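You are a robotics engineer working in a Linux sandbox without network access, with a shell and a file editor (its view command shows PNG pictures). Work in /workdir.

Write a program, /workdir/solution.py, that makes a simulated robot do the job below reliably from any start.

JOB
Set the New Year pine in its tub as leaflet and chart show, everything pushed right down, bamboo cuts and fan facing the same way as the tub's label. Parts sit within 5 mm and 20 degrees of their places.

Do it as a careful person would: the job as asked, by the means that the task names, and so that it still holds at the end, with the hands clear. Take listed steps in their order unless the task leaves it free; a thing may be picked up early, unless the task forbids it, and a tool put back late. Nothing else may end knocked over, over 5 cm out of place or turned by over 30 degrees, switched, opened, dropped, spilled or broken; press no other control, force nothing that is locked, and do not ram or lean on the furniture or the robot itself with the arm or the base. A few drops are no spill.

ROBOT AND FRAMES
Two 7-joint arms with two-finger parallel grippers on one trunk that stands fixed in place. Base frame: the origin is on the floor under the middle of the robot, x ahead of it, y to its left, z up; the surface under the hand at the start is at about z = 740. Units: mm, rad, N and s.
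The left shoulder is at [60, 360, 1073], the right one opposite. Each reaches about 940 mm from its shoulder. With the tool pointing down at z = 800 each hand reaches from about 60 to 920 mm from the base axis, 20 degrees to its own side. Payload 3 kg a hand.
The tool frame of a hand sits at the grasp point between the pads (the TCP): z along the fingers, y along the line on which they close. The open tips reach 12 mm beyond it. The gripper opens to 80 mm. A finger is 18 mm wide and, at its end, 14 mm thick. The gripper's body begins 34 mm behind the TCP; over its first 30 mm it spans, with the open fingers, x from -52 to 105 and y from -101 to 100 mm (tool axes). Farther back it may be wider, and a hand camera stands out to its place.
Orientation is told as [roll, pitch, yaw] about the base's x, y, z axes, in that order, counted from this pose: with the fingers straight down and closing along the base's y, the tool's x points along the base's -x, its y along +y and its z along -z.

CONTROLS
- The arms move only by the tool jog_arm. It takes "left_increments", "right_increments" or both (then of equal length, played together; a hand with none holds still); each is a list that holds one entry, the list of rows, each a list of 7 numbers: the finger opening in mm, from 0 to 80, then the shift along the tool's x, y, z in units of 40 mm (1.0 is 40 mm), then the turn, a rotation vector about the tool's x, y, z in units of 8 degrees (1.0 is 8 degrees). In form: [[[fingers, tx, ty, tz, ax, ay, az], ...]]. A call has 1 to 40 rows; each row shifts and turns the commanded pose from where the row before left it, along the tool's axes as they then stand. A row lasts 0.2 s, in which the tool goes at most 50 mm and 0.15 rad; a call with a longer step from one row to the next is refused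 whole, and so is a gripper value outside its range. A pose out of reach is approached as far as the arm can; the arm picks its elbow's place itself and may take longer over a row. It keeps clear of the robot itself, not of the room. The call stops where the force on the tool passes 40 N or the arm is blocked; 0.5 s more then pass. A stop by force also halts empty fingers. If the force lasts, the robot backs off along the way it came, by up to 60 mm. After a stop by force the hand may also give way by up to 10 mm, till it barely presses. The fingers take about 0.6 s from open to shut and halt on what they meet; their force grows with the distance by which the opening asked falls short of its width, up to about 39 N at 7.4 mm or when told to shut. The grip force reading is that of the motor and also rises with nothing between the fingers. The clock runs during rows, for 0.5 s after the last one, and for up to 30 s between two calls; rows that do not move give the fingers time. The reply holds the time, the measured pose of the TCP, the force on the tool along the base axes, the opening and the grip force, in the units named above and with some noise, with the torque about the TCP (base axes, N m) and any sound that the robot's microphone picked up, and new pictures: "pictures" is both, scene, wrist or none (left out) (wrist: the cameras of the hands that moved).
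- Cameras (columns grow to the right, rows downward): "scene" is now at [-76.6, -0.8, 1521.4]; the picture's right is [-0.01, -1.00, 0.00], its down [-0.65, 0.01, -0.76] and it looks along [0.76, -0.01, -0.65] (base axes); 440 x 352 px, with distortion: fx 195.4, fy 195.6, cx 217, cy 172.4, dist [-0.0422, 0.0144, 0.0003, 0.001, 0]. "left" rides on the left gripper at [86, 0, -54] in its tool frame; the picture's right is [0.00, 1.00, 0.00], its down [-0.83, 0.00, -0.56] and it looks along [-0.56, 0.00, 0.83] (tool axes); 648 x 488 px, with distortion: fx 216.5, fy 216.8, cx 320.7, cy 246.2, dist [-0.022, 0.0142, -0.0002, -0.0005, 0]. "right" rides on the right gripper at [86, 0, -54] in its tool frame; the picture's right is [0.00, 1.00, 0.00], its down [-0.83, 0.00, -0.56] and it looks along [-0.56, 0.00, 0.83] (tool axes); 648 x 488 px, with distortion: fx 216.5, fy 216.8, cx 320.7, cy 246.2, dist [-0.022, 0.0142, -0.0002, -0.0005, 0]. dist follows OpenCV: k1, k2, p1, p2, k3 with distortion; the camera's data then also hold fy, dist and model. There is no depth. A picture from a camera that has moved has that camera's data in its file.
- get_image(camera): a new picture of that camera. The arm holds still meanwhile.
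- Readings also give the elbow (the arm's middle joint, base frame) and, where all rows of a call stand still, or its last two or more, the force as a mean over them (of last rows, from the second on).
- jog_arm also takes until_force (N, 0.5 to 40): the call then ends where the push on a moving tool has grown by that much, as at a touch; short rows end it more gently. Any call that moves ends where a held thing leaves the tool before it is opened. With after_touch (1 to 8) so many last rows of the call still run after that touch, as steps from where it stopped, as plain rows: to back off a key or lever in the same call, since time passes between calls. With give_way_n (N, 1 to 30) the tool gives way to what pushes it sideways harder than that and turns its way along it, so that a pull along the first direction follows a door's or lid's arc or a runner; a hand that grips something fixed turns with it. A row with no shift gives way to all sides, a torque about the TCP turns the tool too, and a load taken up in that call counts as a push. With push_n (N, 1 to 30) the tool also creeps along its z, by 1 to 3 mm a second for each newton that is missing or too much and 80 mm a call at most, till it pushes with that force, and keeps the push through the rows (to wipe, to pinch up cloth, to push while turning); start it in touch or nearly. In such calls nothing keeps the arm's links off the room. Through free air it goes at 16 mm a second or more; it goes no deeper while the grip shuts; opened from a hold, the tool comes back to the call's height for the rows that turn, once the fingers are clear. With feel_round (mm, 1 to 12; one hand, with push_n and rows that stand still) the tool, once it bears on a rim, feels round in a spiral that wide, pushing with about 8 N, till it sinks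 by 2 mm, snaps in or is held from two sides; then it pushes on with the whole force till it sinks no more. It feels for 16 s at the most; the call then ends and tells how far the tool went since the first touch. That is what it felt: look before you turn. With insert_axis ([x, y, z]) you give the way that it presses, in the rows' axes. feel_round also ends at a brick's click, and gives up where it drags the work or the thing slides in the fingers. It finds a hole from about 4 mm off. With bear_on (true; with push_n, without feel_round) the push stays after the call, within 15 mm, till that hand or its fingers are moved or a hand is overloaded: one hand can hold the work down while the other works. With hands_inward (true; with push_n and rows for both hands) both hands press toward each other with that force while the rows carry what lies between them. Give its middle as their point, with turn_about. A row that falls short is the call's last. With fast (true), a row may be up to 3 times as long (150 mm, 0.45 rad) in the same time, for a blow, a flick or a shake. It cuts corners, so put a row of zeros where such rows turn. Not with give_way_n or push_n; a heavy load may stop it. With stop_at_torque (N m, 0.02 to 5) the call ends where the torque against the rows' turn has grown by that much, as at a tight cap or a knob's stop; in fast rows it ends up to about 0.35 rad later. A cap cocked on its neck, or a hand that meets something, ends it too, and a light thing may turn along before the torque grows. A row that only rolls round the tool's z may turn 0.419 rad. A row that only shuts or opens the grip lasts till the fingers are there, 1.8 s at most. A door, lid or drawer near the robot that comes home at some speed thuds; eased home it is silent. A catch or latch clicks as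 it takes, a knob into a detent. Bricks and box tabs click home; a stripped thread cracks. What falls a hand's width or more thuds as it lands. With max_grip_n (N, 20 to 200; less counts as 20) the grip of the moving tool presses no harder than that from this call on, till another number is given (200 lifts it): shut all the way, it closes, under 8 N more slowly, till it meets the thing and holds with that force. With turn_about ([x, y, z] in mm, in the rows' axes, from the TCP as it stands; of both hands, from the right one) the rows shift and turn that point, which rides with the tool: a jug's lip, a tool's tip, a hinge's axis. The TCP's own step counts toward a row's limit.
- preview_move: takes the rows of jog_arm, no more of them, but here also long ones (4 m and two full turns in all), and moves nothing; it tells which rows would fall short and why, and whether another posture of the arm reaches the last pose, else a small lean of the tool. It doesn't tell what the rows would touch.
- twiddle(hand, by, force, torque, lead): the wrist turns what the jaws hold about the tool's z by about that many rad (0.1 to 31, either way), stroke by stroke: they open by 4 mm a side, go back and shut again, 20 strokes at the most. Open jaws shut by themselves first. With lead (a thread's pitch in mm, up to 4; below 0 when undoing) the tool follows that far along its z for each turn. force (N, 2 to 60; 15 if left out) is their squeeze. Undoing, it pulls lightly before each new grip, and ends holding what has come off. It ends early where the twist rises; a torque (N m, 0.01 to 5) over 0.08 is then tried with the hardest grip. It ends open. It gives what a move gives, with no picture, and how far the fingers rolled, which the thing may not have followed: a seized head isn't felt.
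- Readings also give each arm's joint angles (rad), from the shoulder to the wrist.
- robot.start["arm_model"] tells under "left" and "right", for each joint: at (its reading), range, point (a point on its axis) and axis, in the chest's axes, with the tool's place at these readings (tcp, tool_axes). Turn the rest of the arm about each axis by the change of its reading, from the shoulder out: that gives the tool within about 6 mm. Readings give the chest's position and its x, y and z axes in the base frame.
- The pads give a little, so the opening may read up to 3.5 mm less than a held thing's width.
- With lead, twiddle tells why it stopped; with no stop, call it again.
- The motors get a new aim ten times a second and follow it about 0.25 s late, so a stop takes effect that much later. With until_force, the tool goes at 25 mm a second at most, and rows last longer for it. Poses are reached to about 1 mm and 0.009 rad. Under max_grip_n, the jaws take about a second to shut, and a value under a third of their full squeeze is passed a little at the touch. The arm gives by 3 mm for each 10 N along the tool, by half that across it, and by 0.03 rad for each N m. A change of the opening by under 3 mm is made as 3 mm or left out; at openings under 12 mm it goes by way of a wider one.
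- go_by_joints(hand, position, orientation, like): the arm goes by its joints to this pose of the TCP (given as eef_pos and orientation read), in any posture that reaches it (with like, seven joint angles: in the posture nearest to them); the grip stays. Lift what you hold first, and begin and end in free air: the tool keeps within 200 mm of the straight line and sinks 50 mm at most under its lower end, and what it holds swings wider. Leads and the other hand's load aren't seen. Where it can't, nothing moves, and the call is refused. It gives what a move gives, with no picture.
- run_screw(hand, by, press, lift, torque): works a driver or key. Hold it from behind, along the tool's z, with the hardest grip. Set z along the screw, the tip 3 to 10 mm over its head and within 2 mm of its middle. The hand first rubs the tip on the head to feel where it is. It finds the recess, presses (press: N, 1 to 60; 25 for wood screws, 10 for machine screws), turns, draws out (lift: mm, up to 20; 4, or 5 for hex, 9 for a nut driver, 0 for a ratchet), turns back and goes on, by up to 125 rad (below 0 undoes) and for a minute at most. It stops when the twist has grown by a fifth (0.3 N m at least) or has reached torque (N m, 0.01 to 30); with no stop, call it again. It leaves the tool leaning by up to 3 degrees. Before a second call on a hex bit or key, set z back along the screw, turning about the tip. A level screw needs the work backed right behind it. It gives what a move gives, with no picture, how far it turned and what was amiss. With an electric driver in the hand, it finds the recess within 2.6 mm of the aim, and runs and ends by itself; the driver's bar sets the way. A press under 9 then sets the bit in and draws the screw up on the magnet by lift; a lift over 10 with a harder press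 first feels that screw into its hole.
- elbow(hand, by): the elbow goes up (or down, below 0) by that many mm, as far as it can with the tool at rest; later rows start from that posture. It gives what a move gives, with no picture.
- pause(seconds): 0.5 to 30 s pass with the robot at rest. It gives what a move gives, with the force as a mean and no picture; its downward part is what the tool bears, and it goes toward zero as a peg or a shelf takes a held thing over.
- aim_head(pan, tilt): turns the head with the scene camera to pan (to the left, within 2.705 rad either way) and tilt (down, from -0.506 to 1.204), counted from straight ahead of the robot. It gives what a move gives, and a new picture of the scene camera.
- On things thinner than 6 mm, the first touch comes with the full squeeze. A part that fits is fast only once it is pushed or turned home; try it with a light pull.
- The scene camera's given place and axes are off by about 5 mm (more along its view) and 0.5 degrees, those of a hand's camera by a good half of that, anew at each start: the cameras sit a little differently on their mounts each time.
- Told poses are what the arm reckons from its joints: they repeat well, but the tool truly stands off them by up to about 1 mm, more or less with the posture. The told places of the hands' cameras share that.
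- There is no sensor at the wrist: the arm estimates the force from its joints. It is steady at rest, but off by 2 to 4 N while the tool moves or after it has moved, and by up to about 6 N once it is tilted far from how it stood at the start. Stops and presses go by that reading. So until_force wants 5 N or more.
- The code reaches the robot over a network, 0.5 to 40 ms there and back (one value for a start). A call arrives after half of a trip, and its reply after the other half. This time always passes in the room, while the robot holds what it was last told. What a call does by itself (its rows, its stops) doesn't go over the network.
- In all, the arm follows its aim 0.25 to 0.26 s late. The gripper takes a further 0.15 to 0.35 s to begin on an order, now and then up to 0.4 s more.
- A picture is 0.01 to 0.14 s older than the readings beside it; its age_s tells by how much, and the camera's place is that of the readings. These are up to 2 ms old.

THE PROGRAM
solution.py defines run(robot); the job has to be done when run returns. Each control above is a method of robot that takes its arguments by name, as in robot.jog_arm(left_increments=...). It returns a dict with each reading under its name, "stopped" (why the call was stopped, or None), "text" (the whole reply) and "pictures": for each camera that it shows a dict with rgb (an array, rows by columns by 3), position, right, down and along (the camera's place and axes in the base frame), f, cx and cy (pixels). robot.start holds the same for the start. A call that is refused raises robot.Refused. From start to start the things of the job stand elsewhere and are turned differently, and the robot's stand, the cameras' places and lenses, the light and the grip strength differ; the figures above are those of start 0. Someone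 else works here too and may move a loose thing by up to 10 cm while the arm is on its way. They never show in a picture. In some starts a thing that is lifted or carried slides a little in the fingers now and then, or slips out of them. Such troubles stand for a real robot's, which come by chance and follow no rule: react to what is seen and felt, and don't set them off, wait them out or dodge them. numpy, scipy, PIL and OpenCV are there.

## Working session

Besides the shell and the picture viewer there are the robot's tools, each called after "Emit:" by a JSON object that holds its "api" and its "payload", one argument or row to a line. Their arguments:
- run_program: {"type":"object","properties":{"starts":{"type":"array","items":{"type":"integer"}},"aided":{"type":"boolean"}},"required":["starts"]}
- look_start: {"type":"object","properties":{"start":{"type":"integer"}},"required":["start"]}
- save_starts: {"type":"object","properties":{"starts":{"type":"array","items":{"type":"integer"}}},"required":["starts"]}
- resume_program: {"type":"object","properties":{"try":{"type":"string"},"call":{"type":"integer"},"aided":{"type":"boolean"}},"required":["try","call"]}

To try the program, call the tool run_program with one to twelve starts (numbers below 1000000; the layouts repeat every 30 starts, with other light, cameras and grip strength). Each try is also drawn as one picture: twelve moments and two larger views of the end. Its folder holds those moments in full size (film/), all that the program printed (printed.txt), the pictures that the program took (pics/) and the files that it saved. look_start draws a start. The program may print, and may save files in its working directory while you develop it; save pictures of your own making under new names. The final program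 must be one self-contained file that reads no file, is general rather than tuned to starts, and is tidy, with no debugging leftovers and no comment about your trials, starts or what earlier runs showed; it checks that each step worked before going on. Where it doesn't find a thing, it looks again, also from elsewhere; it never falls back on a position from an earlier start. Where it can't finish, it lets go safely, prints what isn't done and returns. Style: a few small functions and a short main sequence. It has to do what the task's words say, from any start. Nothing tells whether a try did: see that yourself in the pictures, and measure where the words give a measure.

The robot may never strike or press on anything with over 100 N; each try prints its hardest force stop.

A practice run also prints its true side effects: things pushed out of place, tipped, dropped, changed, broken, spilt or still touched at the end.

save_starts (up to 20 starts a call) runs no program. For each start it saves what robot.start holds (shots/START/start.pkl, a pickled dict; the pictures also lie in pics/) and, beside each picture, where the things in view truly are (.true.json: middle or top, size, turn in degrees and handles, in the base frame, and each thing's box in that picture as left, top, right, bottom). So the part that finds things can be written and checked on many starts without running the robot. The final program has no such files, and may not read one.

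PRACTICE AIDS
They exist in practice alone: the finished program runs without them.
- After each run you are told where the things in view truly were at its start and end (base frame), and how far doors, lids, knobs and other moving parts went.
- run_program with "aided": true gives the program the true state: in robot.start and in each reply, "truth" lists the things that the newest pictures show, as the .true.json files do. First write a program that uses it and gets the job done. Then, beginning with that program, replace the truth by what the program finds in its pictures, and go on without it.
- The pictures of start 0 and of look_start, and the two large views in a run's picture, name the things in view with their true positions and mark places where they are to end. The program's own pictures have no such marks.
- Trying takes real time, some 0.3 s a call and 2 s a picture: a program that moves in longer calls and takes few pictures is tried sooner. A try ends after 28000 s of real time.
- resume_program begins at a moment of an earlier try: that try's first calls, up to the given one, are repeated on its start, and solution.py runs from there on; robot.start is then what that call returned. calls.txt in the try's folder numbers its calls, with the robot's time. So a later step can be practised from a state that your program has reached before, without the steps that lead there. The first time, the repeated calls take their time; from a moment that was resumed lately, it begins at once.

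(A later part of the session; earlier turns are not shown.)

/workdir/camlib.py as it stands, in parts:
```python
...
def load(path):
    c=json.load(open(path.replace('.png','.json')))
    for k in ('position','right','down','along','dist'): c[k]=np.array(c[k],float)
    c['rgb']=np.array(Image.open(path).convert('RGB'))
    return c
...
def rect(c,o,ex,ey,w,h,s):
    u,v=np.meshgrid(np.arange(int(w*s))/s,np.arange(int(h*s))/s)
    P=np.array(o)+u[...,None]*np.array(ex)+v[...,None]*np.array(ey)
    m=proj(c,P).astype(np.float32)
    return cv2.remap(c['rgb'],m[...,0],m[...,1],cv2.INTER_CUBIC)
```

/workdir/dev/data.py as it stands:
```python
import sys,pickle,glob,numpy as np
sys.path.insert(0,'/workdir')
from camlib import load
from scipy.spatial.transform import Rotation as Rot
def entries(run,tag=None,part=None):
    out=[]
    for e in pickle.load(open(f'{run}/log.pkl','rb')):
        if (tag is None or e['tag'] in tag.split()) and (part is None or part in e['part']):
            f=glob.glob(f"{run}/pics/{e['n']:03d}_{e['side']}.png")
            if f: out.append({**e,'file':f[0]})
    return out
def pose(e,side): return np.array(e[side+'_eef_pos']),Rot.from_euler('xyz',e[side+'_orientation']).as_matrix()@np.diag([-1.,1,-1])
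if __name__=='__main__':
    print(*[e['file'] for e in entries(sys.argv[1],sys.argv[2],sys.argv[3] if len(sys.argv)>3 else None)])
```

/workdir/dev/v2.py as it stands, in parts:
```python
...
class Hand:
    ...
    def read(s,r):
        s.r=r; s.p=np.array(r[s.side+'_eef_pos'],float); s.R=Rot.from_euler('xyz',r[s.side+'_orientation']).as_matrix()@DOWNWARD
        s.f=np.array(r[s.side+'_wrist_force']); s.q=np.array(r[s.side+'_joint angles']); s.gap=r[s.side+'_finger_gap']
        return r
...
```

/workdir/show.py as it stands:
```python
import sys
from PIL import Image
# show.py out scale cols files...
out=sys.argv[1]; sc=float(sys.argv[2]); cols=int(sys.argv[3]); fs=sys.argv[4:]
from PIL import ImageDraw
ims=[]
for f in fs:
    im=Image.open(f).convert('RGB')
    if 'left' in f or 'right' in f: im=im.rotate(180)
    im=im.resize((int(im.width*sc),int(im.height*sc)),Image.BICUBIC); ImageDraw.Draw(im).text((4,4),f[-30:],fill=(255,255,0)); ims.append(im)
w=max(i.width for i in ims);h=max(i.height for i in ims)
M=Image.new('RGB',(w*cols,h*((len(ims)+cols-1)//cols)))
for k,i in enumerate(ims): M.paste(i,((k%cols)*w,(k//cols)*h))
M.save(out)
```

View /workdir/v.png

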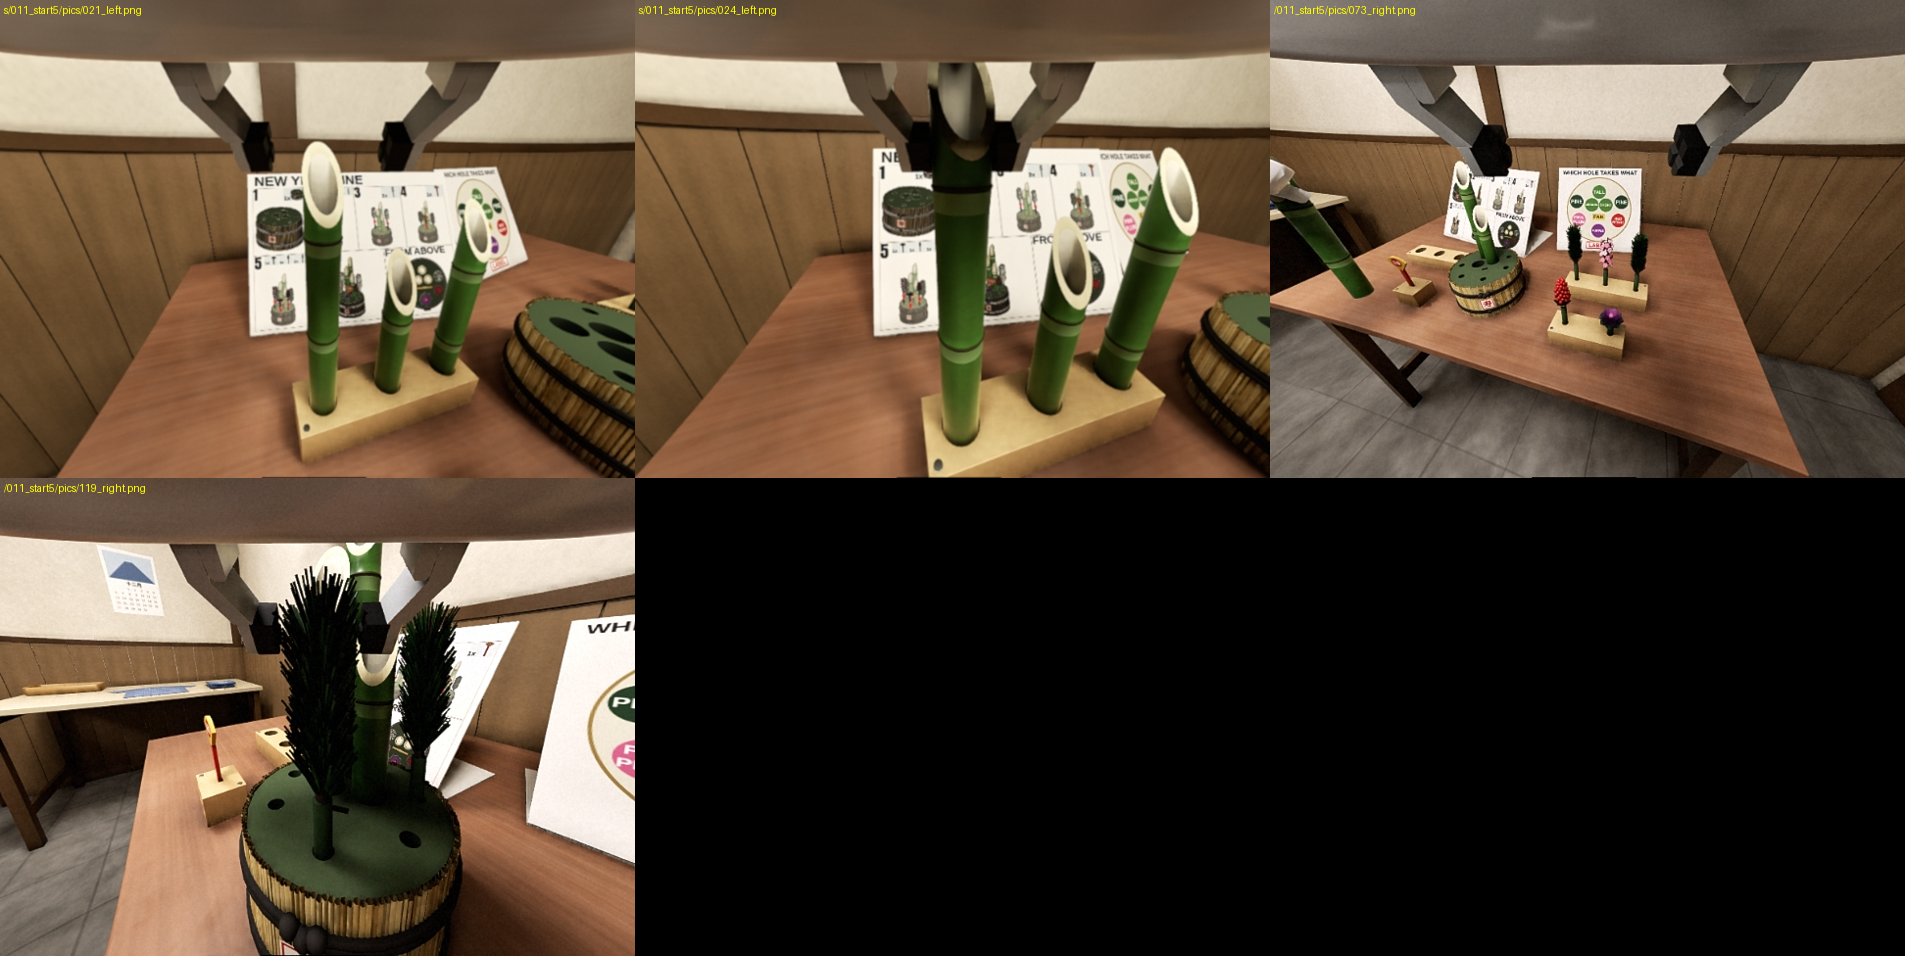

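```bash
cd /workdir; cat runs/011_start5/pics/021_left.json; echo; python - <<'EOF'
s=open('dev/data.py').read()
s=s.replace(s[s.index("def entries"):s.index("def pose")],'''import json,functools
@functools.cache
def index(run):
    L=pickle.load(open(f'{run}/log.pkl','rb')); out=[]; k=2
    for f in sorted(glob.glob(f'{run}/pics/*_[lr]*t.png')):
        if '/000_' in f: continue
        side=f.split('_')[-1][:-4]; c=np.array(json.load(open(f[:-4]+'.json'))['position'])
        for j in range(k,len(L)):
            p,R=pose(L[j],side)
            if L[j]['truth'] and np.linalg.norm(p+R@[86,0,-54]-c)<0.9 and (L[j]['side']==side):
                out.append({**L[j],'file':f}); k=j+1; break
    return out
def entries(run,tag=None,part=None):
    return [e for e in index(run) if (tag is None or e['tag'] in tag.split()) and (part is None or part in e['part'])]
''')
open('dev/data.py','w').write(s)
EOF
python -c "
import sys; sys.path.insert(0,'dev')
from data import *
print([(e['n'],e['tag'],e['file'][-13:-4]) for e in index('runs/011_start5')][:30], len(index('runs/011_start5')))"; ls runs/011_start5/pics/*.png | wc -l
R=runs/011_start5; python show.py v.png 0.98 3 $(python dev/data.py $R "station watch prehover" tall) $(python dev/data.py $R "station watch prehover" pineR) $(python dev/data.py $R "station watch prehover" fan)
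```

```text
{"position": [625.0, 397.5, 1038.7], "right": [0.2634, 0.9647, 0.0019], "down": [0.3411, -0.095, 0.9352], "along": [0.9024, -0.2457, -0.3541], "f": 216.5, "cx": 320.7, "cy": 246.2, "fy": 216.8, "dist": [-0.022, 0.0142, -0.0002, -0.0005, 0], "model": "radial", "age_s": 0.034}
[(2, 'park', '/002_left'), (4, 'park', '004_right'), (5, 'survey', '/005_left'), (8, 'calib', '/009_left'), (9, 'calib', '/011_left'), (145, 'park', '029_right'), (168, 'watch', '/092_left'), (178, 'park', '131_right')] 8
105Traceback (most recent call last):
  File "/workdir/show.py", line 11, in <module>
    w=max(i.width for i in ims);h=max(i.height for i in ims)
ValueError: max() iterable argument is empty
```

View /workdir/v.png

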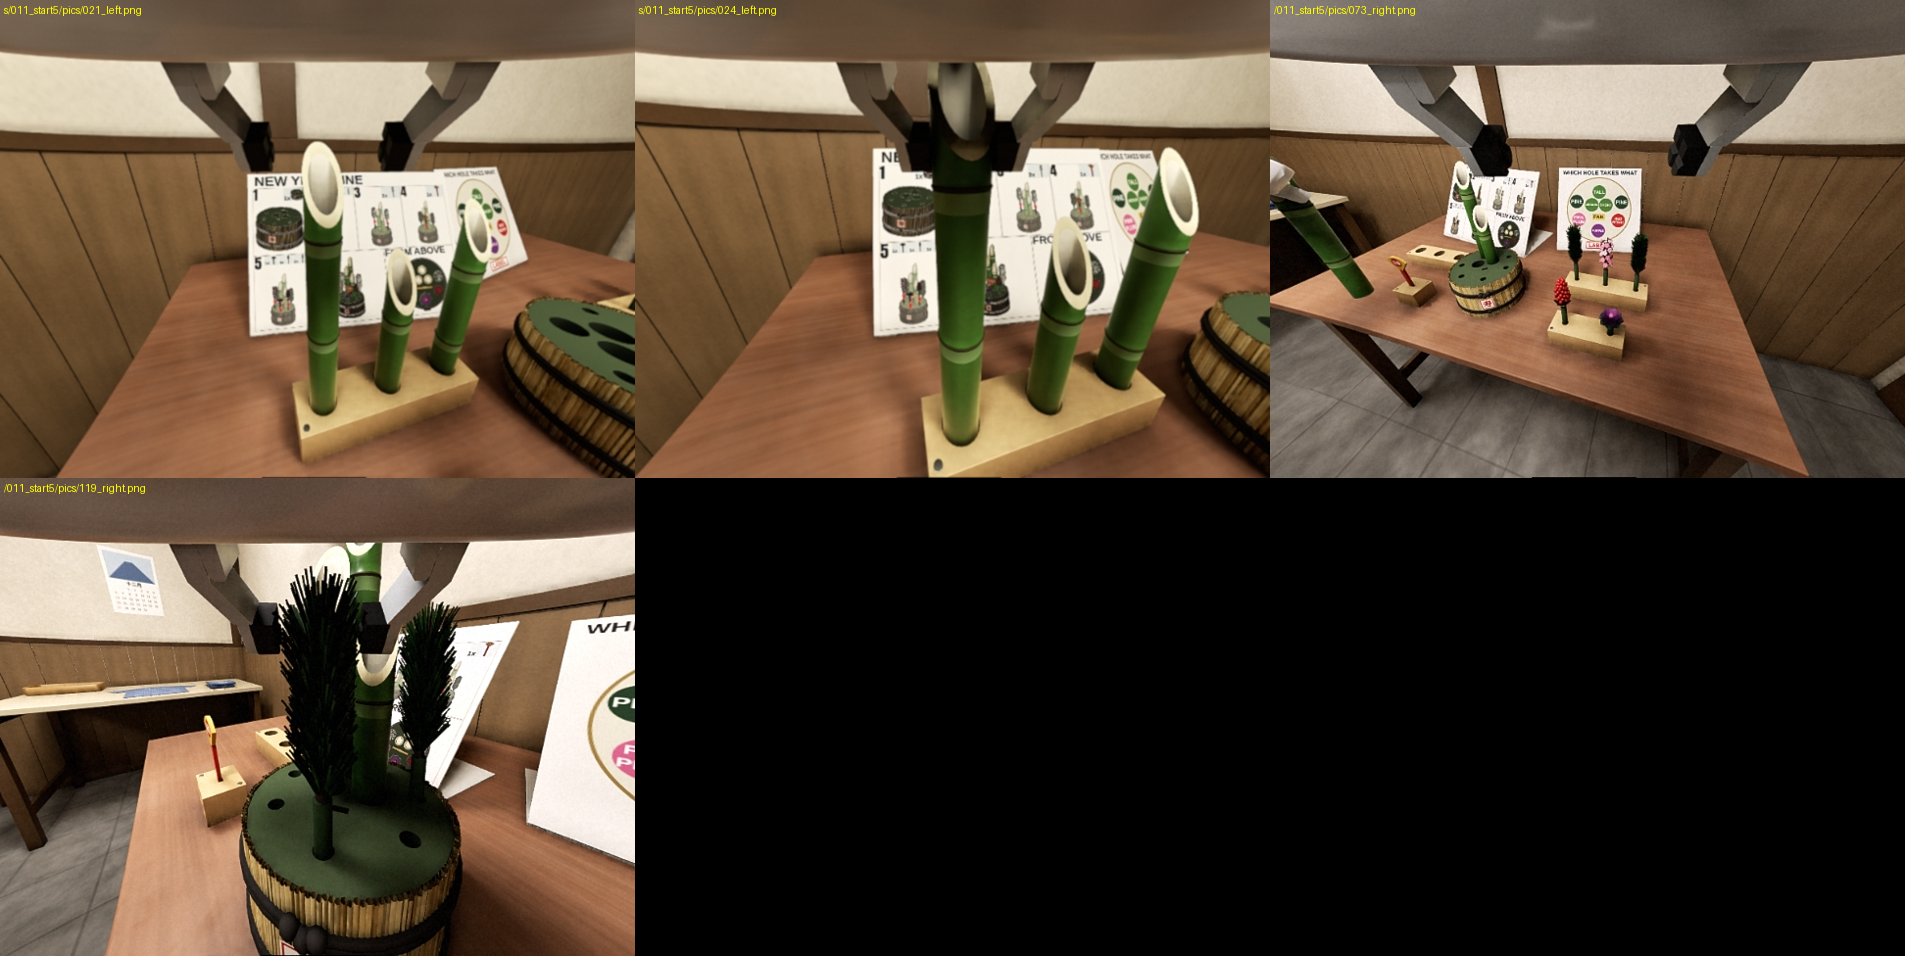

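```bash
cd /workdir; python - <<'EOF'
s=open('dev/data.py').read()
s=s.replace("np.linalg.norm(p+R@[86,0,-54]-c)<0.9","np.linalg.norm(p+R@[86,0,-54]-c)<9").replace("if L[j]['truth'] and","if L[j]['truth'] and L[j]['tag'] not in('at',) and")
open('dev/data.py','w').write(s)
EOF
python -c "
import sys; sys.path.insert(0,'dev')
from data import *
L=pickle.load(open('runs/011_start5/log.pkl','rb')); print(len(L),sum(bool(e['truth']) for e in L))
I=index('runs/011_start5')
print([(e['n'],e['tag'],e['file'][-13:-4]) for e in I][:22], len(I))
for e in I[:14]:
    p,R=pose(e,e['side']); c=load(e['file']); print(e['side'],(R.T@(c['position']-p)).round(1),(R.T@c['along']).round(4),c['age_s'])
"; head -22 runs/011_start5/calls.txt | tr '\n' ';'
```

```text
180 180
[(2, 'park', '/002_left'), (4, 'park', '004_right'), (5, 'survey', '/005_left'), (6, 'survey', '/007_left'), (7, 'calib', '/008_left'), (8, 'calib', '/009_left'), (9, 'calib', '/011_left'), (11, 'survey', '013_right'), (12, 'survey', '015_right'), (13, 'calib', '016_right'), (14, 'calib', '017_right'), (15, 'calib', '019_right'), (17, 'look', '/021_left'), (19, 'grip', '/024_left'), (21, 'station', '/026_left'), (22, 'watch', '028_right'), (23, 'park', '029_right'), (24, 'prehover', '/030_left'), (25, 'hover', '/032_left'), (28, 'down', '/036_left'), (31, 'away', '/040_left'), (34, 'look', '/044_left')] 102
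left [ 86.1   0.  -54.7] [-5.627e-01 -5.000e-04  8.267e-01] 0.039
right [ 86.    0.3 -53.3] [-0.5629  0.0011  0.8265] 0.042
left [ 85.9  -0.3 -54.7] [-5.630e-01  6.000e-04  8.264e-01] 0.048
left [ 86.4  -0.2 -54.8] [-0.5629  0.001   0.8267] 0.021
left [ 85.9  -0.5 -54.9] [-5.624e-01  7.000e-04  8.269e-01] 0.041
left [ 86.1  -0.3 -54.6] [-5.625e-01  6.000e-04  8.269e-01] 0.024
left [ 86.2  -0.1 -54.6] [-0.5626 -0.0009  0.8266] 0.02
right [ 86.4   0.6 -53.1] [-0.563   0.0011  0.8264] 0.029
right [ 86.6   0.6 -53.2] [-0.5626  0.0012  0.8267] 0.026
right [ 86.3   0.1 -53.1] [-0.563  -0.001   0.8264] 0.042
right [ 85.6   0.3 -53.2] [-0.5622 -0.0012  0.827 ] 0.048
right [ 86.5   0.5 -53. ] [-0.5629  0.001   0.8266] 0.045
left [ 85.9  -0.6 -54.8] [-5.629e-01 -6.000e-04  8.266e-01] 0.034
left [ 86.1  -0.4 -54.9] [-5.632e-01 -3.000e-04  8.264e-01] 0.026
1 1.0 s jog_arm;2 2.3 s jog_arm;3 3.0 s jog_arm;4 4.4 s jog_arm;5 6.1 s jog_arm;6 7.6 s jog_arm;7 9.8 s jog_arm;8 11.6 s jog_arm;9 13.3 s jog_arm;10 16.2 s jog_arm;11 17.9 s jog_arm;12 19.5 s jog_arm;13 21.6 s jog_arm;14 23.4 s jog_arm;15 25.1 s jog_arm;16 28.0 s jog_arm;17 30.7 s jog_arm;18 32.0 s jog_arm;19 33.6 s jog_arm;20 34.8 s jog_arm;21 39.3 s jog_arm;22 41.6 s jog_arm;
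```

```bash
cd /workdir; R=runs/011_start5; python show.py v.png 0.9 3 $(python dev/data.py $R "station watch prehover" tall) $(python dev/data.py $R "station watch prehover" pineR) $(python dev/data.py $R "station watch prehover" fan) && echo ok
```

```text
ok
```

View /workdir/v.png

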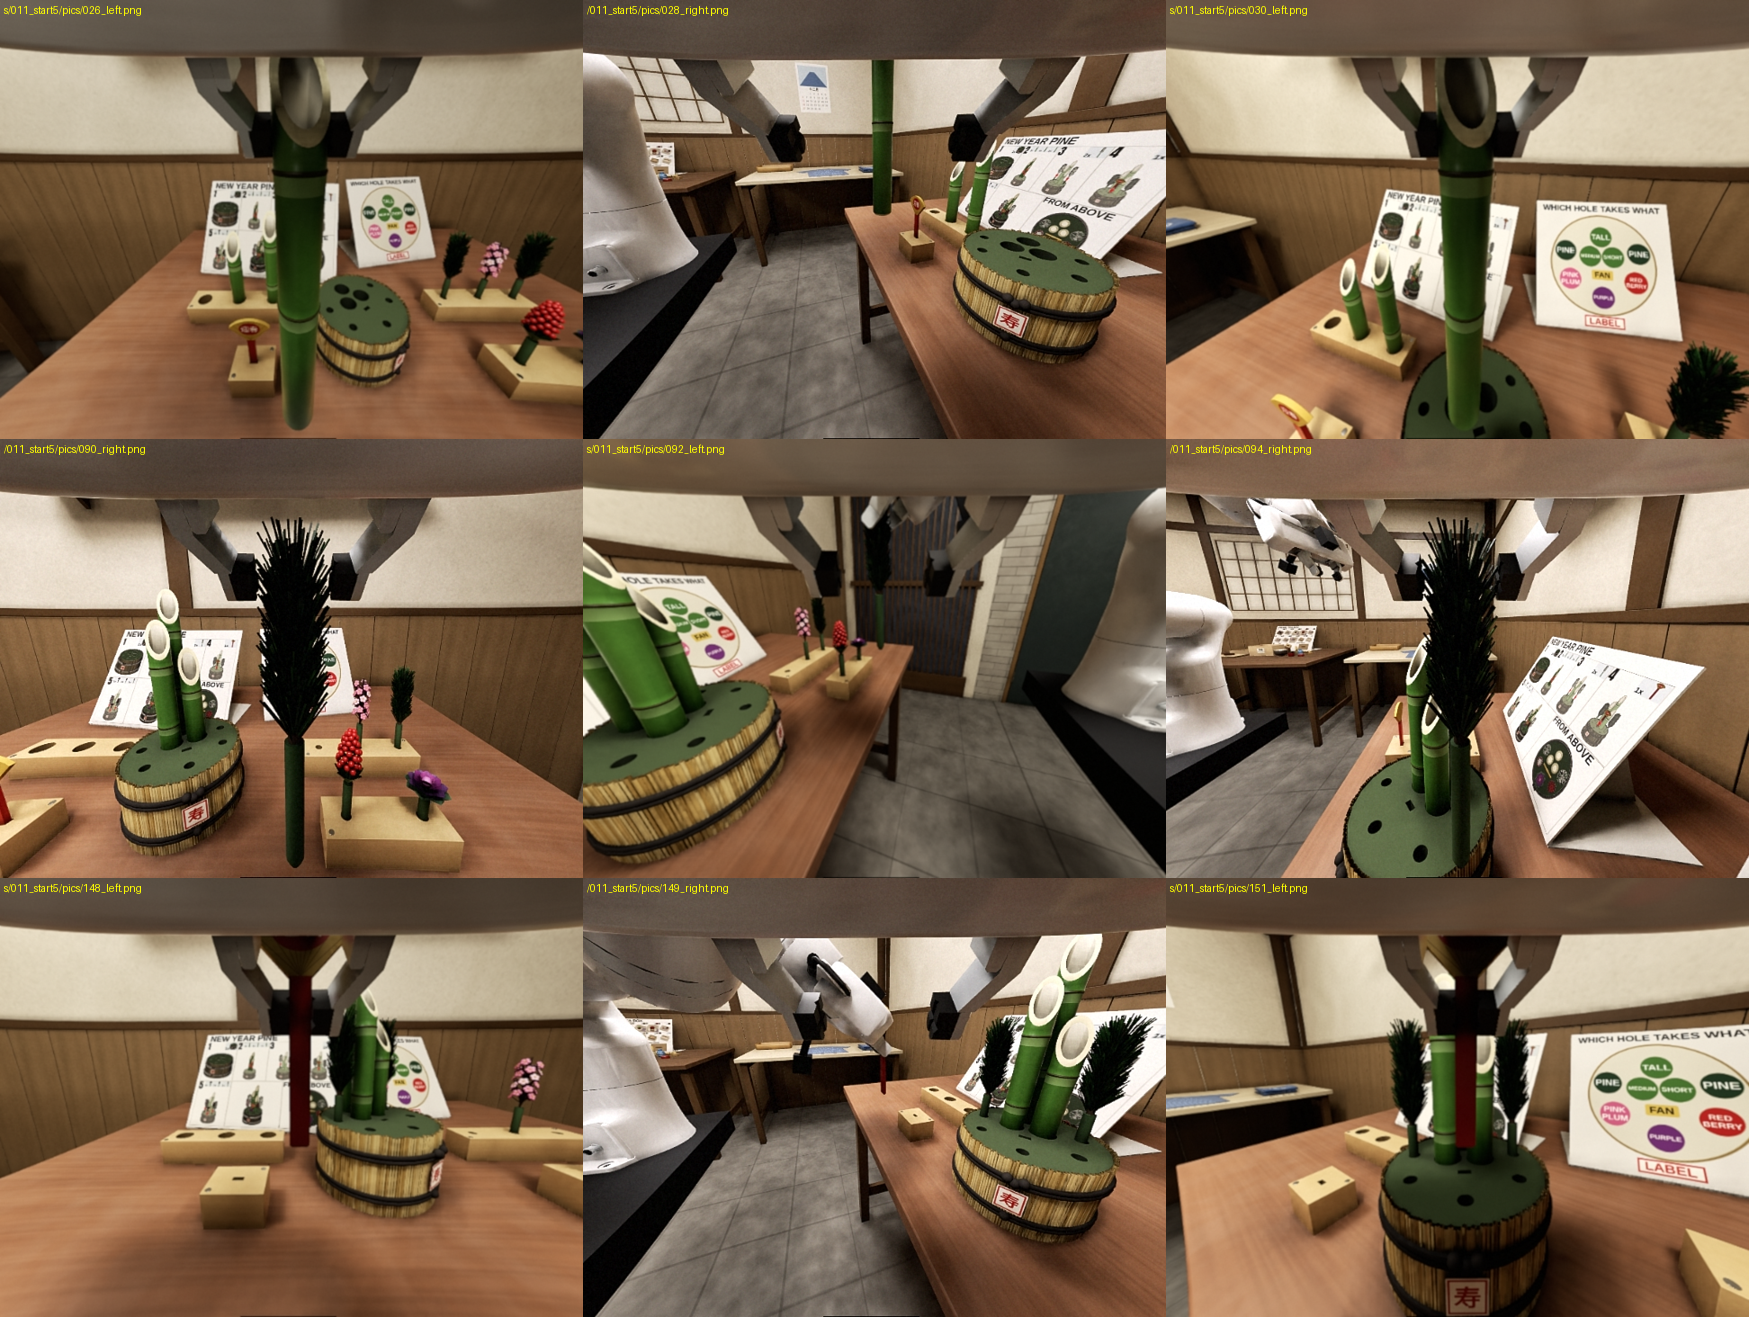

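```bash
cd /workdir; python -c "
import sys; sys.path.insert(0,'dev')
from data import *
for run in sorted(glob.glob('runs/01[01]_start*')):
    L=pickle.load(open(run+'/log.pkl','rb')); last={}
    for e in L:
        for t in e['truth']:
            if ('chart' in t['name'] or 'leaflet' in t['name']) and last.get(t['name'])!=(t['centre'],t['yaw']):
                last[t['name']]=(t['centre'],t['yaw']); print(run,e['n'],e['tag'],e['part'],e['clock'],t['name'],t['centre'],t['yaw'],e['left_eef_pos'],e['right_eef_pos'])
" | head -12; python -c "
import sys; sys.path.insert(0,'dev')
from data import *
print(pickle.load(open('runs/010_start3/log.pkl','rb'))[5].keys())
print(pickle.load(open('shots/3/start.pkl','rb')).keys())
print(pickle.load(open('shots/3/start.pkl','rb'))['pictures']['left'].keys())"
```

```text
runs/010_start1 18 at tall bamboo 32.3 new year pine leaflet [1105.0, 245.0, 873.0] -86.0 [767.8, 360.3, 996.9] [450.8, -331.2, 1170.6]
runs/010_start1 27 down tall bamboo 51.9 planting chart [1062.0, -186.0, 873.0] -99.0 [743.8, 24.6, 1038.3] [449.2, -330.2, 1169.7]
runs/010_start2 7 calib  10.7 planting chart [1100.0, -153.0, 873.0] -94.0 [736.1, -0.1, 1021.8] [450.5, -329.7, 1169.7]
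runs/010_start2 18 at tall bamboo 32.8 new year pine leaflet [1125.0, 246.0, 873.0] -93.0 [766.4, 360.5, 998.4] [448.1, -327.6, 1170.4]
runs/010_start3 7 calib  12.1 planting chart [1035.0, -237.0, 873.0] -67.0 [719.5, -9.2, 1019.1] [451.3, -329.6, 1171.1]
runs/010_start3 17 look tall bamboo 34.5 new year pine leaflet [1094.0, 233.0, 873.0] -95.0 [722.3, 373.6, 1041.1] [448.5, -328.3, 1171.5]
runs/010_start4 7 calib  10.2 new year pine leaflet [1061.0, 198.0, 873.0] -90.0 [738.4, 53.1, 1020.1] [449.2, -329.2, 1169.8]
runs/010_start4 42 down short bamboo 83.3 planting chart [1098.0, -271.0, 873.0] -102.0 [767.2, 14.4, 939.5] [449.1, -331.1, 1169.3]
runs/011_start10 7 calib  12.4 planting chart [1086.0, -170.0, 873.0] -87.0 [752.5, 19.6, 1018.8] [449.5, -329.2, 1170.8]
runs/011_start10 7 calib  12.4 new year pine leaflet [1104.0, 221.0, 873.0] -90.0 [752.5, 19.6, 1018.8] [449.5, -329.2, 1170.8]
runs/011_start11 7 calib  10.5 planting chart [1012.0, -305.0, 873.0] -112.0 [716.6, -28.3, 1019.8] [450.3, -330.7, 1170.0]
runs/011_start11 17 look tall bamboo 32.3 new year pine leaflet [1058.0, 246.0, 873.0] -79.0 [723.2, 374.1, 1041.4] [450.9, -329.3, 1170.6]
dict_keys(['n', 'tag', 'part', 'side', 'truth', 'stopped', 'clock', 'left_eef_pos', 'left_orientation', 'left_wrist_force', 'left_torque', 'left_finger_gap', 'left_grasp_force', 'left_joint angles', 'left_elbow', 'right_eef_pos', 'right_orientation', 'right_wrist_force', 'right_torque', 'right_finger_gap', 'right_grasp_force', 'right_joint angles', 'right_elbow'])
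dict_keys(['stopped', 'text', 'clock', 'left_eef_pos', 'left_orientation', 'left_wrist_force', 'left_torque', 'left_finger_gap', 'left_grasp_force', 'left_joint angles', 'left_elbow', 'right_eef_pos', 'right_orientation', 'right_wrist_force', 'right_torque', 'right_finger_gap', 'right_grasp_force', 'right_joint angles', 'right_elbow', 'chest position', 'chest axes', 'head pan, tilt', 'pictures', 'arm_model'])
dict_keys(['position', 'right', 'down', 'along', 'f', 'cx', 'cy', 'fy', 'dist', 'model', 'age_s', 'rgb'])
```

```bash
cd /workdir; cat > dev/z1.py <<'EOF'
from data import *
from camlib import *
import cv2
tiles=[]
run='runs/011_start8'
for part,L,h,back,dip in (('tall',300,50,3,55),('short',205,54,4,45),('pineR',205,22,3,45),('fan',134,60,6,45),('rosette',97,10,2,50),('berry',163,22,2,50)):
    col=[]
    for e in entries(run,'station watch',part)[:2]:
        side='left' if part in('tall','short','fan') else 'right'
        p,R=pose(e,side); c=load(e['file']); foot=p+[back,0,h-L]
        d=foot-c['position']; d[2]=0; d/=np.linalg.norm(d); ex=np.array([d[1],-d[0],0])
        im=rect(c,foot-22*ex+[0,0,26],ex,[0,0,-1],44,44 if e['tag']=='watch' else 70,6)
        col.append((255*(im/255.)**0.7).astype(np.uint8))
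    tiles.append(np.vstack(col))
e=entries(run,'calib')[1]; c=load(e['file']); t=[t for t in e['truth'] if 'tub' in t['name']][0]; a=np.radians(t['yaw']+90)
v=np.array([np.cos(a),np.sin(a),0]); u=np.array([v[1],-v[0],0]); o=np.array([*t['centre'][:2],840])
im=rect(c,o-95*u+95*v,u,-v,190,190,3.6)
cv2.imwrite('v.png',np.hstack(tiles[:4]+[tiles[4],im[:684]])[...,::-1])
EOF
python dev/z1.py
```

```text
(no output)
```

View /workdir/v.png

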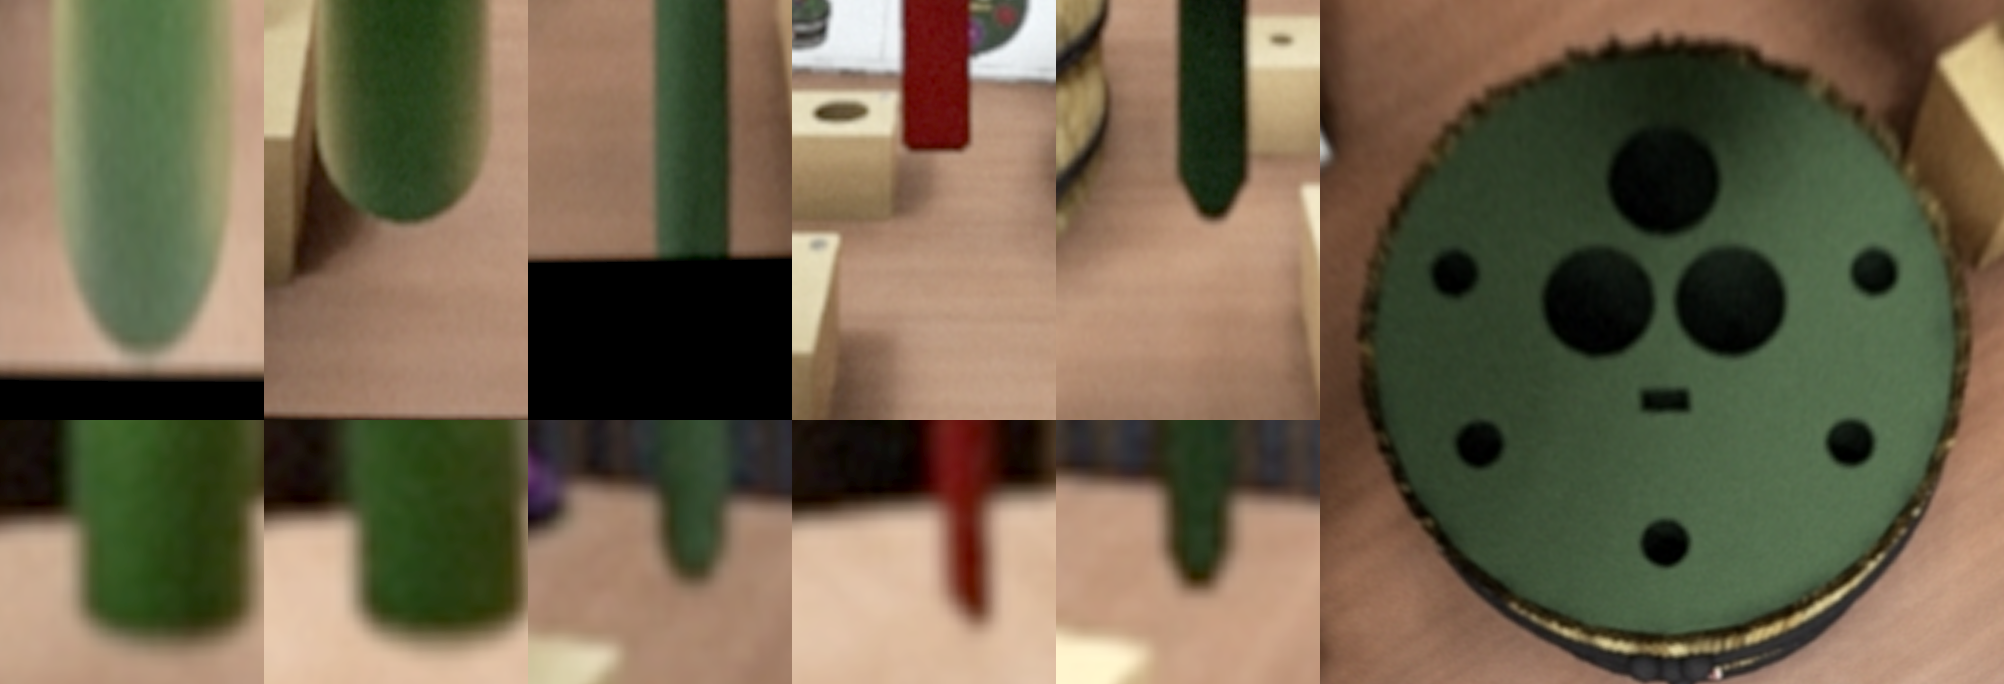

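```bash
cd /workdir; cat > dev/vis.py <<'EOF'
import copy
import cv2
import numpy as np
from scipy.ndimage import gaussian_filter, map_coordinates
from scipy.optimize import least_squares
from scipy.spatial.transform import Rotation

UP = np.array([0.0, 0.0, 1.0])
TABLE, TUB_HEIGHT, TUB_RADIUS = 740, 100, 82
HOLES = {'tall': (0, 46, 15.6), 'medium': (-19, 12, 15.6), 'short': (19, 12, 15.6),
         'left pine': (-60, 20, 6.6), 'right pine': (60, 20, 6.6), 'fan': (0, -16, 0),
         'rosette': (0, -56, 6.6), 'berry': (52, -28, 6.6), 'plum': (-52, -28, 6.6)}


def unit(v):
    return v / np.linalg.norm(v, axis=-1, keepdims=True)


def ahead(yaw):
    yaw = np.radians(yaw)
    return np.stack([np.cos(yaw), np.sin(yaw), 0 * yaw], -1)


class View:
    def __init__(self, picture):
        self.rgb = np.asarray(picture['rgb'], np.float32)
        self.position = np.array(picture['position'], float)
        self.axes = Rotation.from_matrix(np.array([picture[k] for k in ('right', 'down', 'along')]).T).as_matrix()
        self.focal = np.array([picture['f'], picture.get('fy', picture['f'])])
        self.centre = np.array([picture['cx'], picture['cy']])
        self.dist = picture.get('dist', [0] * 5)

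    def remounted(self, error):
        view = copy.copy(self)
        view.position = self.position + self.axes @ error[:3]
        view.axes = self.axes @ Rotation.from_rotvec(error[3:], degrees=True).as_matrix()
        return view

    def project(self, points):
        q = (points - self.position) @ self.axes
        x, y = np.moveaxis(q[..., :2] / np.maximum(q[..., 2:], 1), -1, 0)
        k1, k2, p1, p2, k3 = self.dist
        r2 = np.minimum(x * x + y * y, 4)
        gain = 1 + r2 * (k1 + r2 * (k2 + r2 * k3))
        return np.stack([x * gain + 2 * p1 * x * y + p2 * (r2 + 2 * x * x),
                         y * gain + 2 * p2 * x * y + p1 * (r2 + 2 * y * y)], -1) * self.focal + self.centre

    def sample(self, image, pixels, order=1):
        return map_coordinates(image, [pixels[..., 1], pixels[..., 0]], order=order, cval=np.nan)


def find_edges(view, image, pixels, outward, reach):
    steps = np.arange(-reach - 1, reach + 1.01, 0.25)
    along = outward[:, ::-1] * [1, -1]
    profile = sum(view.sample(image, pixels[:, None] + steps[:, None] * outward[:, None] + k * along[:, None]) for k in (-1, 0, 1)) / 3
    rise = np.nan_to_num(profile[:, 8:] - profile[:, :-8])
    steps = steps[4:-4]
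    peak = rise.argmax(1)
    top = rise.max(1)
    near = np.abs(steps - steps[peak][:, None]) <= 1.5
    weight = np.clip(rise - 0.6 * top[:, None], 0, None) * near + 1e-9
    offset = (weight * steps).sum(1) / weight.sum(1)
    good = (top > 4) & (np.abs(steps[peak]) < reach)
    return pixels + offset[:, None] * outward, good * np.minimum(top / 15, 1)


def fit_outline(outline, guess, spread, views, images, reaches):
    x = guess = np.array(guess, float)
    for reach in reaches:
        marks = []
        for k, (view, image) in enumerate(zip(views, images)):
            pixels, onward = outline(x, k)
            outward = unit(onward - pixels)[:, ::-1] * [1, -1]
            marks.append((outward, *find_edges(view, image, pixels, outward, reach)))

        def misses(x):
            return [((outline(x, k)[0] - found) * outward).sum(1) for k, (outward, found, _) in enumerate(marks)]

        def residuals(x):
            scale = reach / 5
            return np.concatenate([w * np.arcsinh(m / scale) * scale / np.sqrt(1+np.abs(m/scale)/2) for m, (_, _, w) in zip(misses(x), marks)] + [0.5 * (x - guess) / spread])
        x = least_squares(residuals, x, x_scale=spread, max_nfev=15).x
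    return x, [np.where(w > 0, m, np.nan) for m, (_, _, w) in zip(misses(x), marks)]


def on_tub(tub, u, v):
    return tub[:3] + np.multiply.outer(u, ahead(tub[3] - 90)) + np.multiply.outer(v, ahead(tub[3]))


def rims(names):
    out = []
    for name in names:
        u, v, r = HOLES[name]
        if r:
            t = np.linspace(0, 2 * np.pi, 24 if r > 10 else 16, endpoint=False)
            out += [(u + r * np.cos(a), v + r * np.sin(a), np.sin(a), -np.cos(a)) for a in t]
        else:
            for s in (1, -1):
                out += [(u + a, v + 3.1 * s, s, 0) for a in (-4, -2, 0, 2, 4)] + [(u + 6.6 * s, v + a, 0, -s) for a in (-1, 0, 1)]
    return np.array(out).T


def spot_tub(views, names, z):
    xs, ys = np.arange(450, 1000, 2.0), np.arange(-330, 330, 2.0)
    grid = np.stack([*np.meshgrid(xs, ys, indexing='ij'), np.full((len(xs), len(ys)), z)], -1)
    green = light = 0
    for view in views:
        pixels = view.project(grid)
        r, g, b = (np.log(view.sample(gaussian_filter(view.rgb[..., k], 0.6), pixels) + 12) for k in range(3))
        green = green + np.nan_to_num(np.clip((g - r) / 0.1, -1, 1)) / len(views)
        light = light + np.nan_to_num(g - np.nanmedian(g))
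    radius = 2 * np.hypot(*np.mgrid[-50:51, -50:51])
    kernel = (radius < TUB_RADIUS) * np.where(radius > 68, 2.0, 1.0) - 2.0 * ((radius > TUB_RADIUS + 3) & (radius < 98))
    disc = cv2.filter2D(green, -1, kernel / np.abs(kernel).sum())
    i, j = np.unravel_index(disc.argmax(), disc.shape)
    dark = {}
    for big in (True, False):
        r = 15.6 if big else 6
        core, ring = radius < r - 1, (radius > r + 1) & (radius < r + 6)
        dark[big] = cv2.filter2D(light, -1, ring / ring.sum() - core / core.sum()) / len(views)
    di, dj, yaw = np.meshgrid(np.arange(-5, 6), np.arange(-5, 6), np.arange(-180, 180, 1.5), indexing='ij')
    score = 0
    for name in names:
        u, v, r = HOLES[name]
        step = (u * ahead(yaw - 90) + v * ahead(yaw)) / 2
        score = score + np.minimum(map_coordinates(dark[r > 10], [i + di + step[..., 0], j + dj + step[..., 1]], order=1), 0.7) / len(names)
    best = np.unravel_index(score.argmax(), score.shape)
    return np.array([xs[i] + 2 * di[best], ys[j] + 2 * dj[best], z, yaw[best]]), disc.max(), score.max()
EOF
cat > dev/c1.py <<'EOF'
from data import *
from vis import *
import time
np.set_printoptions(suppress=True,precision=2,linewidth=200)
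RUNS=sorted(glob.glob('runs/01[01]_start*'),key=lambda r:int(r.split('start')[1]))
def tubtruth(e):
    t=[t for t in e['truth'] if 'tub' in t['name']][0]; return np.array([*t['centre'][:2],840,t['yaw']+90])
def calibrate(views,tub):
    u,v,du,dv=rims(HOLES)
    def outline(x,k):
        w=views[k].remounted(x[4:]); return w.project(on_tub(x[:4],u,v)),w.project(on_tub(x[:4],u+.1*du,v+.1*dv))
    return fit_outline(outline,[*tub,0,0,0,0,0,0],np.array([10,10,10,5,3,3,3,.3,.3,.3]),views,[w.rgb[...,1] for w in views],(8,4,2.5,2.5))
if __name__=='__main__':
  for run in RUNS:
    E=entries(run,'park')[:2]; t0=time.time()
    tub,a,b=spot_tub([View(load(e['file'])) for e in E],HOLES,840); T=tubtruth(E[0])
    s=f'{run[9:]:8} {tub-T} {a:.2f} {b:.2f}'
    for side in('left','right'):
        views=[View(load(e['file'])) for e in entries(run,'calib') if e['side']==side]
        tub=spot_tub(views,HOLES,840)[0]
        x,m=calibrate(views,tub)
        s+=f' | {x[:4]-T} {x[4:]} '+' '.join(f'{np.sqrt(np.nanmean(k**2)):.2f}' for k in m)
    print(s,round(time.time()-t0,1))
EOF
python dev/c1.py
```

```text
start1   [-4. -7.  0. -1.] 0.77 0.42 | [-1.39  0.26 -2.74 -0.81] [ 1.72 -4.83  1.04 -0.17  0.01  0.28] 0.40 0.37 0.42 | [ 0.57  0.07 -2.4  -0.79] [-2.55 -1.64  3.72 -0.4   0.35  0.46] 0.41 0.31 0.38 0.9
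start2   [-11.  -8.   0.   1.] 0.66 0.34 | [-0.38 -0.6   0.12  0.79] [-0.84  1.9  -4.51 -0.05  0.1   0.12] 0.38 0.31 0.44 | [-0.8  -1.95 -2.52  0.51] [-1.21 -0.99  2.15 -0.3   0.18  0.29] 0.52 0.38 0.53 1.0
start3   [-1.  -2.   0.  -0.5] 0.63 0.46 | [ 0.99 -0.64  2.68 -0.39] [ 0.19  1.69 -2.21 -0.56  0.16 -0.07] 0.40 0.37 0.39 | [ 0.61  0.22 -0.93 -0.22] [ 1.13  1.36  0.89  0.16  0.24 -0.09] 0.49 0.31 0.45 0.9
start4   [-1.  -1.   0.   0.5] 0.63 0.26 | [-0.14  0.36 -0.    0.58] [ 0.81 -1.17  2.45 -0.1  -0.12 -0.27] 0.40 0.29 0.40 | [-0.31  0.55 -2.14  0.54] [-1.93 -0.19  0.49 -0.2   0.32  0.18] 0.45 0.34 0.39 0.8
start5   [ 1. -5.  0. -1.] 0.77 0.57 | [-1.47  0.36 -1.14 -0.4 ] [ 3.96 -4.3  -5.66 -0.34 -0.29  0.26] 0.41 0.25 0.41 | [ 0.15 -0.84 -1.8  -0.28] [ 0.02 -0.26 -3.17  0.12  0.13 -0.05] 0.51 0.34 0.49 1.0
start6   [-6. -2.  0. -1.] 0.80 0.41 | [0.93 0.64 0.33 0.04] [ 2.06 -1.47  0.99 -0.25  0.   -0.46] 0.54 0.36 0.51 | [ 0.08 -0.2  -2.55 -0.45] [-2.18  3.17  6.16  0.17  0.14 -0.07] 0.50 0.35 0.50 1.0
start7   [-1.  -1.   0.   0.5] 0.60 0.54 | [-0.61  0.44  0.03 -0.3 ] [ 0.1  -0.42 -7.3  -0.02  0.    0.25] 0.38 0.30 0.37 | [-0.54 -0.81 -2.14 -0.03] [-3.26 -1.43 -7.14 -0.04  0.07  0.2 ] 0.51 0.29 0.43 0.9
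start8   [-10.  -13.    0.    1.5] 0.74 0.21 | [0.38 1.   0.25 0.51] [ 0.71 -0.11 -3.36 -0.26  0.25 -0.18] 0.39 0.32 0.40 | [-1.16  1.63 -2.03  0.76] [ 4.13  3.14  2.06 -0.54  0.75 -0.17] 0.44 0.35 0.44 0.9
start9   [-10.   -7.    0.   -1.5] 0.73 0.32 | [ 0.05  1.29  0.7  -0.13] [ 0.95 -1.42  0.46 -0.28  0.3  -0.61] 0.48 0.30 0.43 | [-0.37  0.02 -2.46 -0.82] [-1.04  4.22  3.16 -0.02  0.04  0.06] 0.47 0.33 0.48 0.9
start10  [2. 1. 0. 0.] 0.84 0.47 | [ 0.3   0.54 -0.9   0.52] [ 0.34 -1.33 -1.68  0.03  0.09  0.16] 0.40 0.29 0.43 | [ 0.6  -0.1  -1.46  0.78] [ 0.73 -1.21  6.11  0.01  0.33 -0.22] 0.51 0.32 0.50 0.9
start11  [-3.  -2.   0.   1.5] 0.69 0.35 | [-0.62 -0.09 -0.22  0.68] [-1.44  0.31  9.55 -0.13  0.06 -0.34] 0.48 0.36 0.46 | [ 0.38  0.71 -1.5   0.53] [ 2.54 -3.03  0.16 -0.11  0.13 -0.22] 0.42 0.29 0.37 1.0
start12  [4. 1. 0. 0.] 0.72 0.46 | [-0.14  1.73 -2.41  0.64] [-3.2   0.2  -0.93  0.09  0.19 -0.45] 0.45 0.33 0.48 | [ 0.77  1.71 -1.33 -0.2 ] [ 1.66 -4.84  4.5   0.12  0.51  0.23] 0.55 0.37 0.50 0.9
start13  [-1.  -2.   0.   0.5] 0.68 0.55 | [ 1.78 -2.21  1.76  0.73] [ 0.47  2.89  2.76 -0.04  0.17 -0.39] 0.52 0.39 0.53 | [-1.19  2.23 -0.85  0.42] [-1.79 -0.58 -0.05  0.1   0.65 -0.11] 0.44 0.32 0.43 0.9
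start14  [-3.  -3.   0.  -0.5] 0.66 0.38 | [-1.89 -1.89  0.45  0.14] [-2.54  0.76  3.79 -0.07  0.13 -0.33] 0.36 0.29 0.40 | [ 0.12 -0.85 -4.48  0.03] [-0.16  0.16 -2.63  0.21  0.09  0.08] 0.47 0.33 0.36 0.8
```

```bash
cd /workdir; cat > dev/z2.py <<'EOF'
from data import *
from vis import *
tiles=[]
for run,k in (('runs/011_start8',1),('runs/011_start9',4),('runs/011_start7',1)):
    e=entries(run,'calib')[k]; c=load(e['file']); w=View(c); p,R=pose(e,e['side'])
    x0,y0,S=195,290,7
    im=cv2.resize((255*(c['rgb'][y0:y0+90,x0:x0+90]/255.)**0.55).astype(np.uint8),None,fx=S,fy=S,interpolation=cv2.INTER_CUBIC)
    B=np.array([[x,y,z] for x in(-9,9) for y in(-40,-54) for z in(-5,12)],float)
    px=(w.project(B@R.T+p)-[x0,y0]+.5)*S
    for i in range(8):
        for j in range(i):
            if bin(i^j).count('1')==1: cv2.line(im,tuple(px[i].astype(int)),tuple(px[j].astype(int)),(0,255,255),1)
    tiles.append(im)
cv2.imwrite('v.png',np.hstack(tiles)[...,::-1])
EOF
python dev/z2.py
```

```text
(no output)
```

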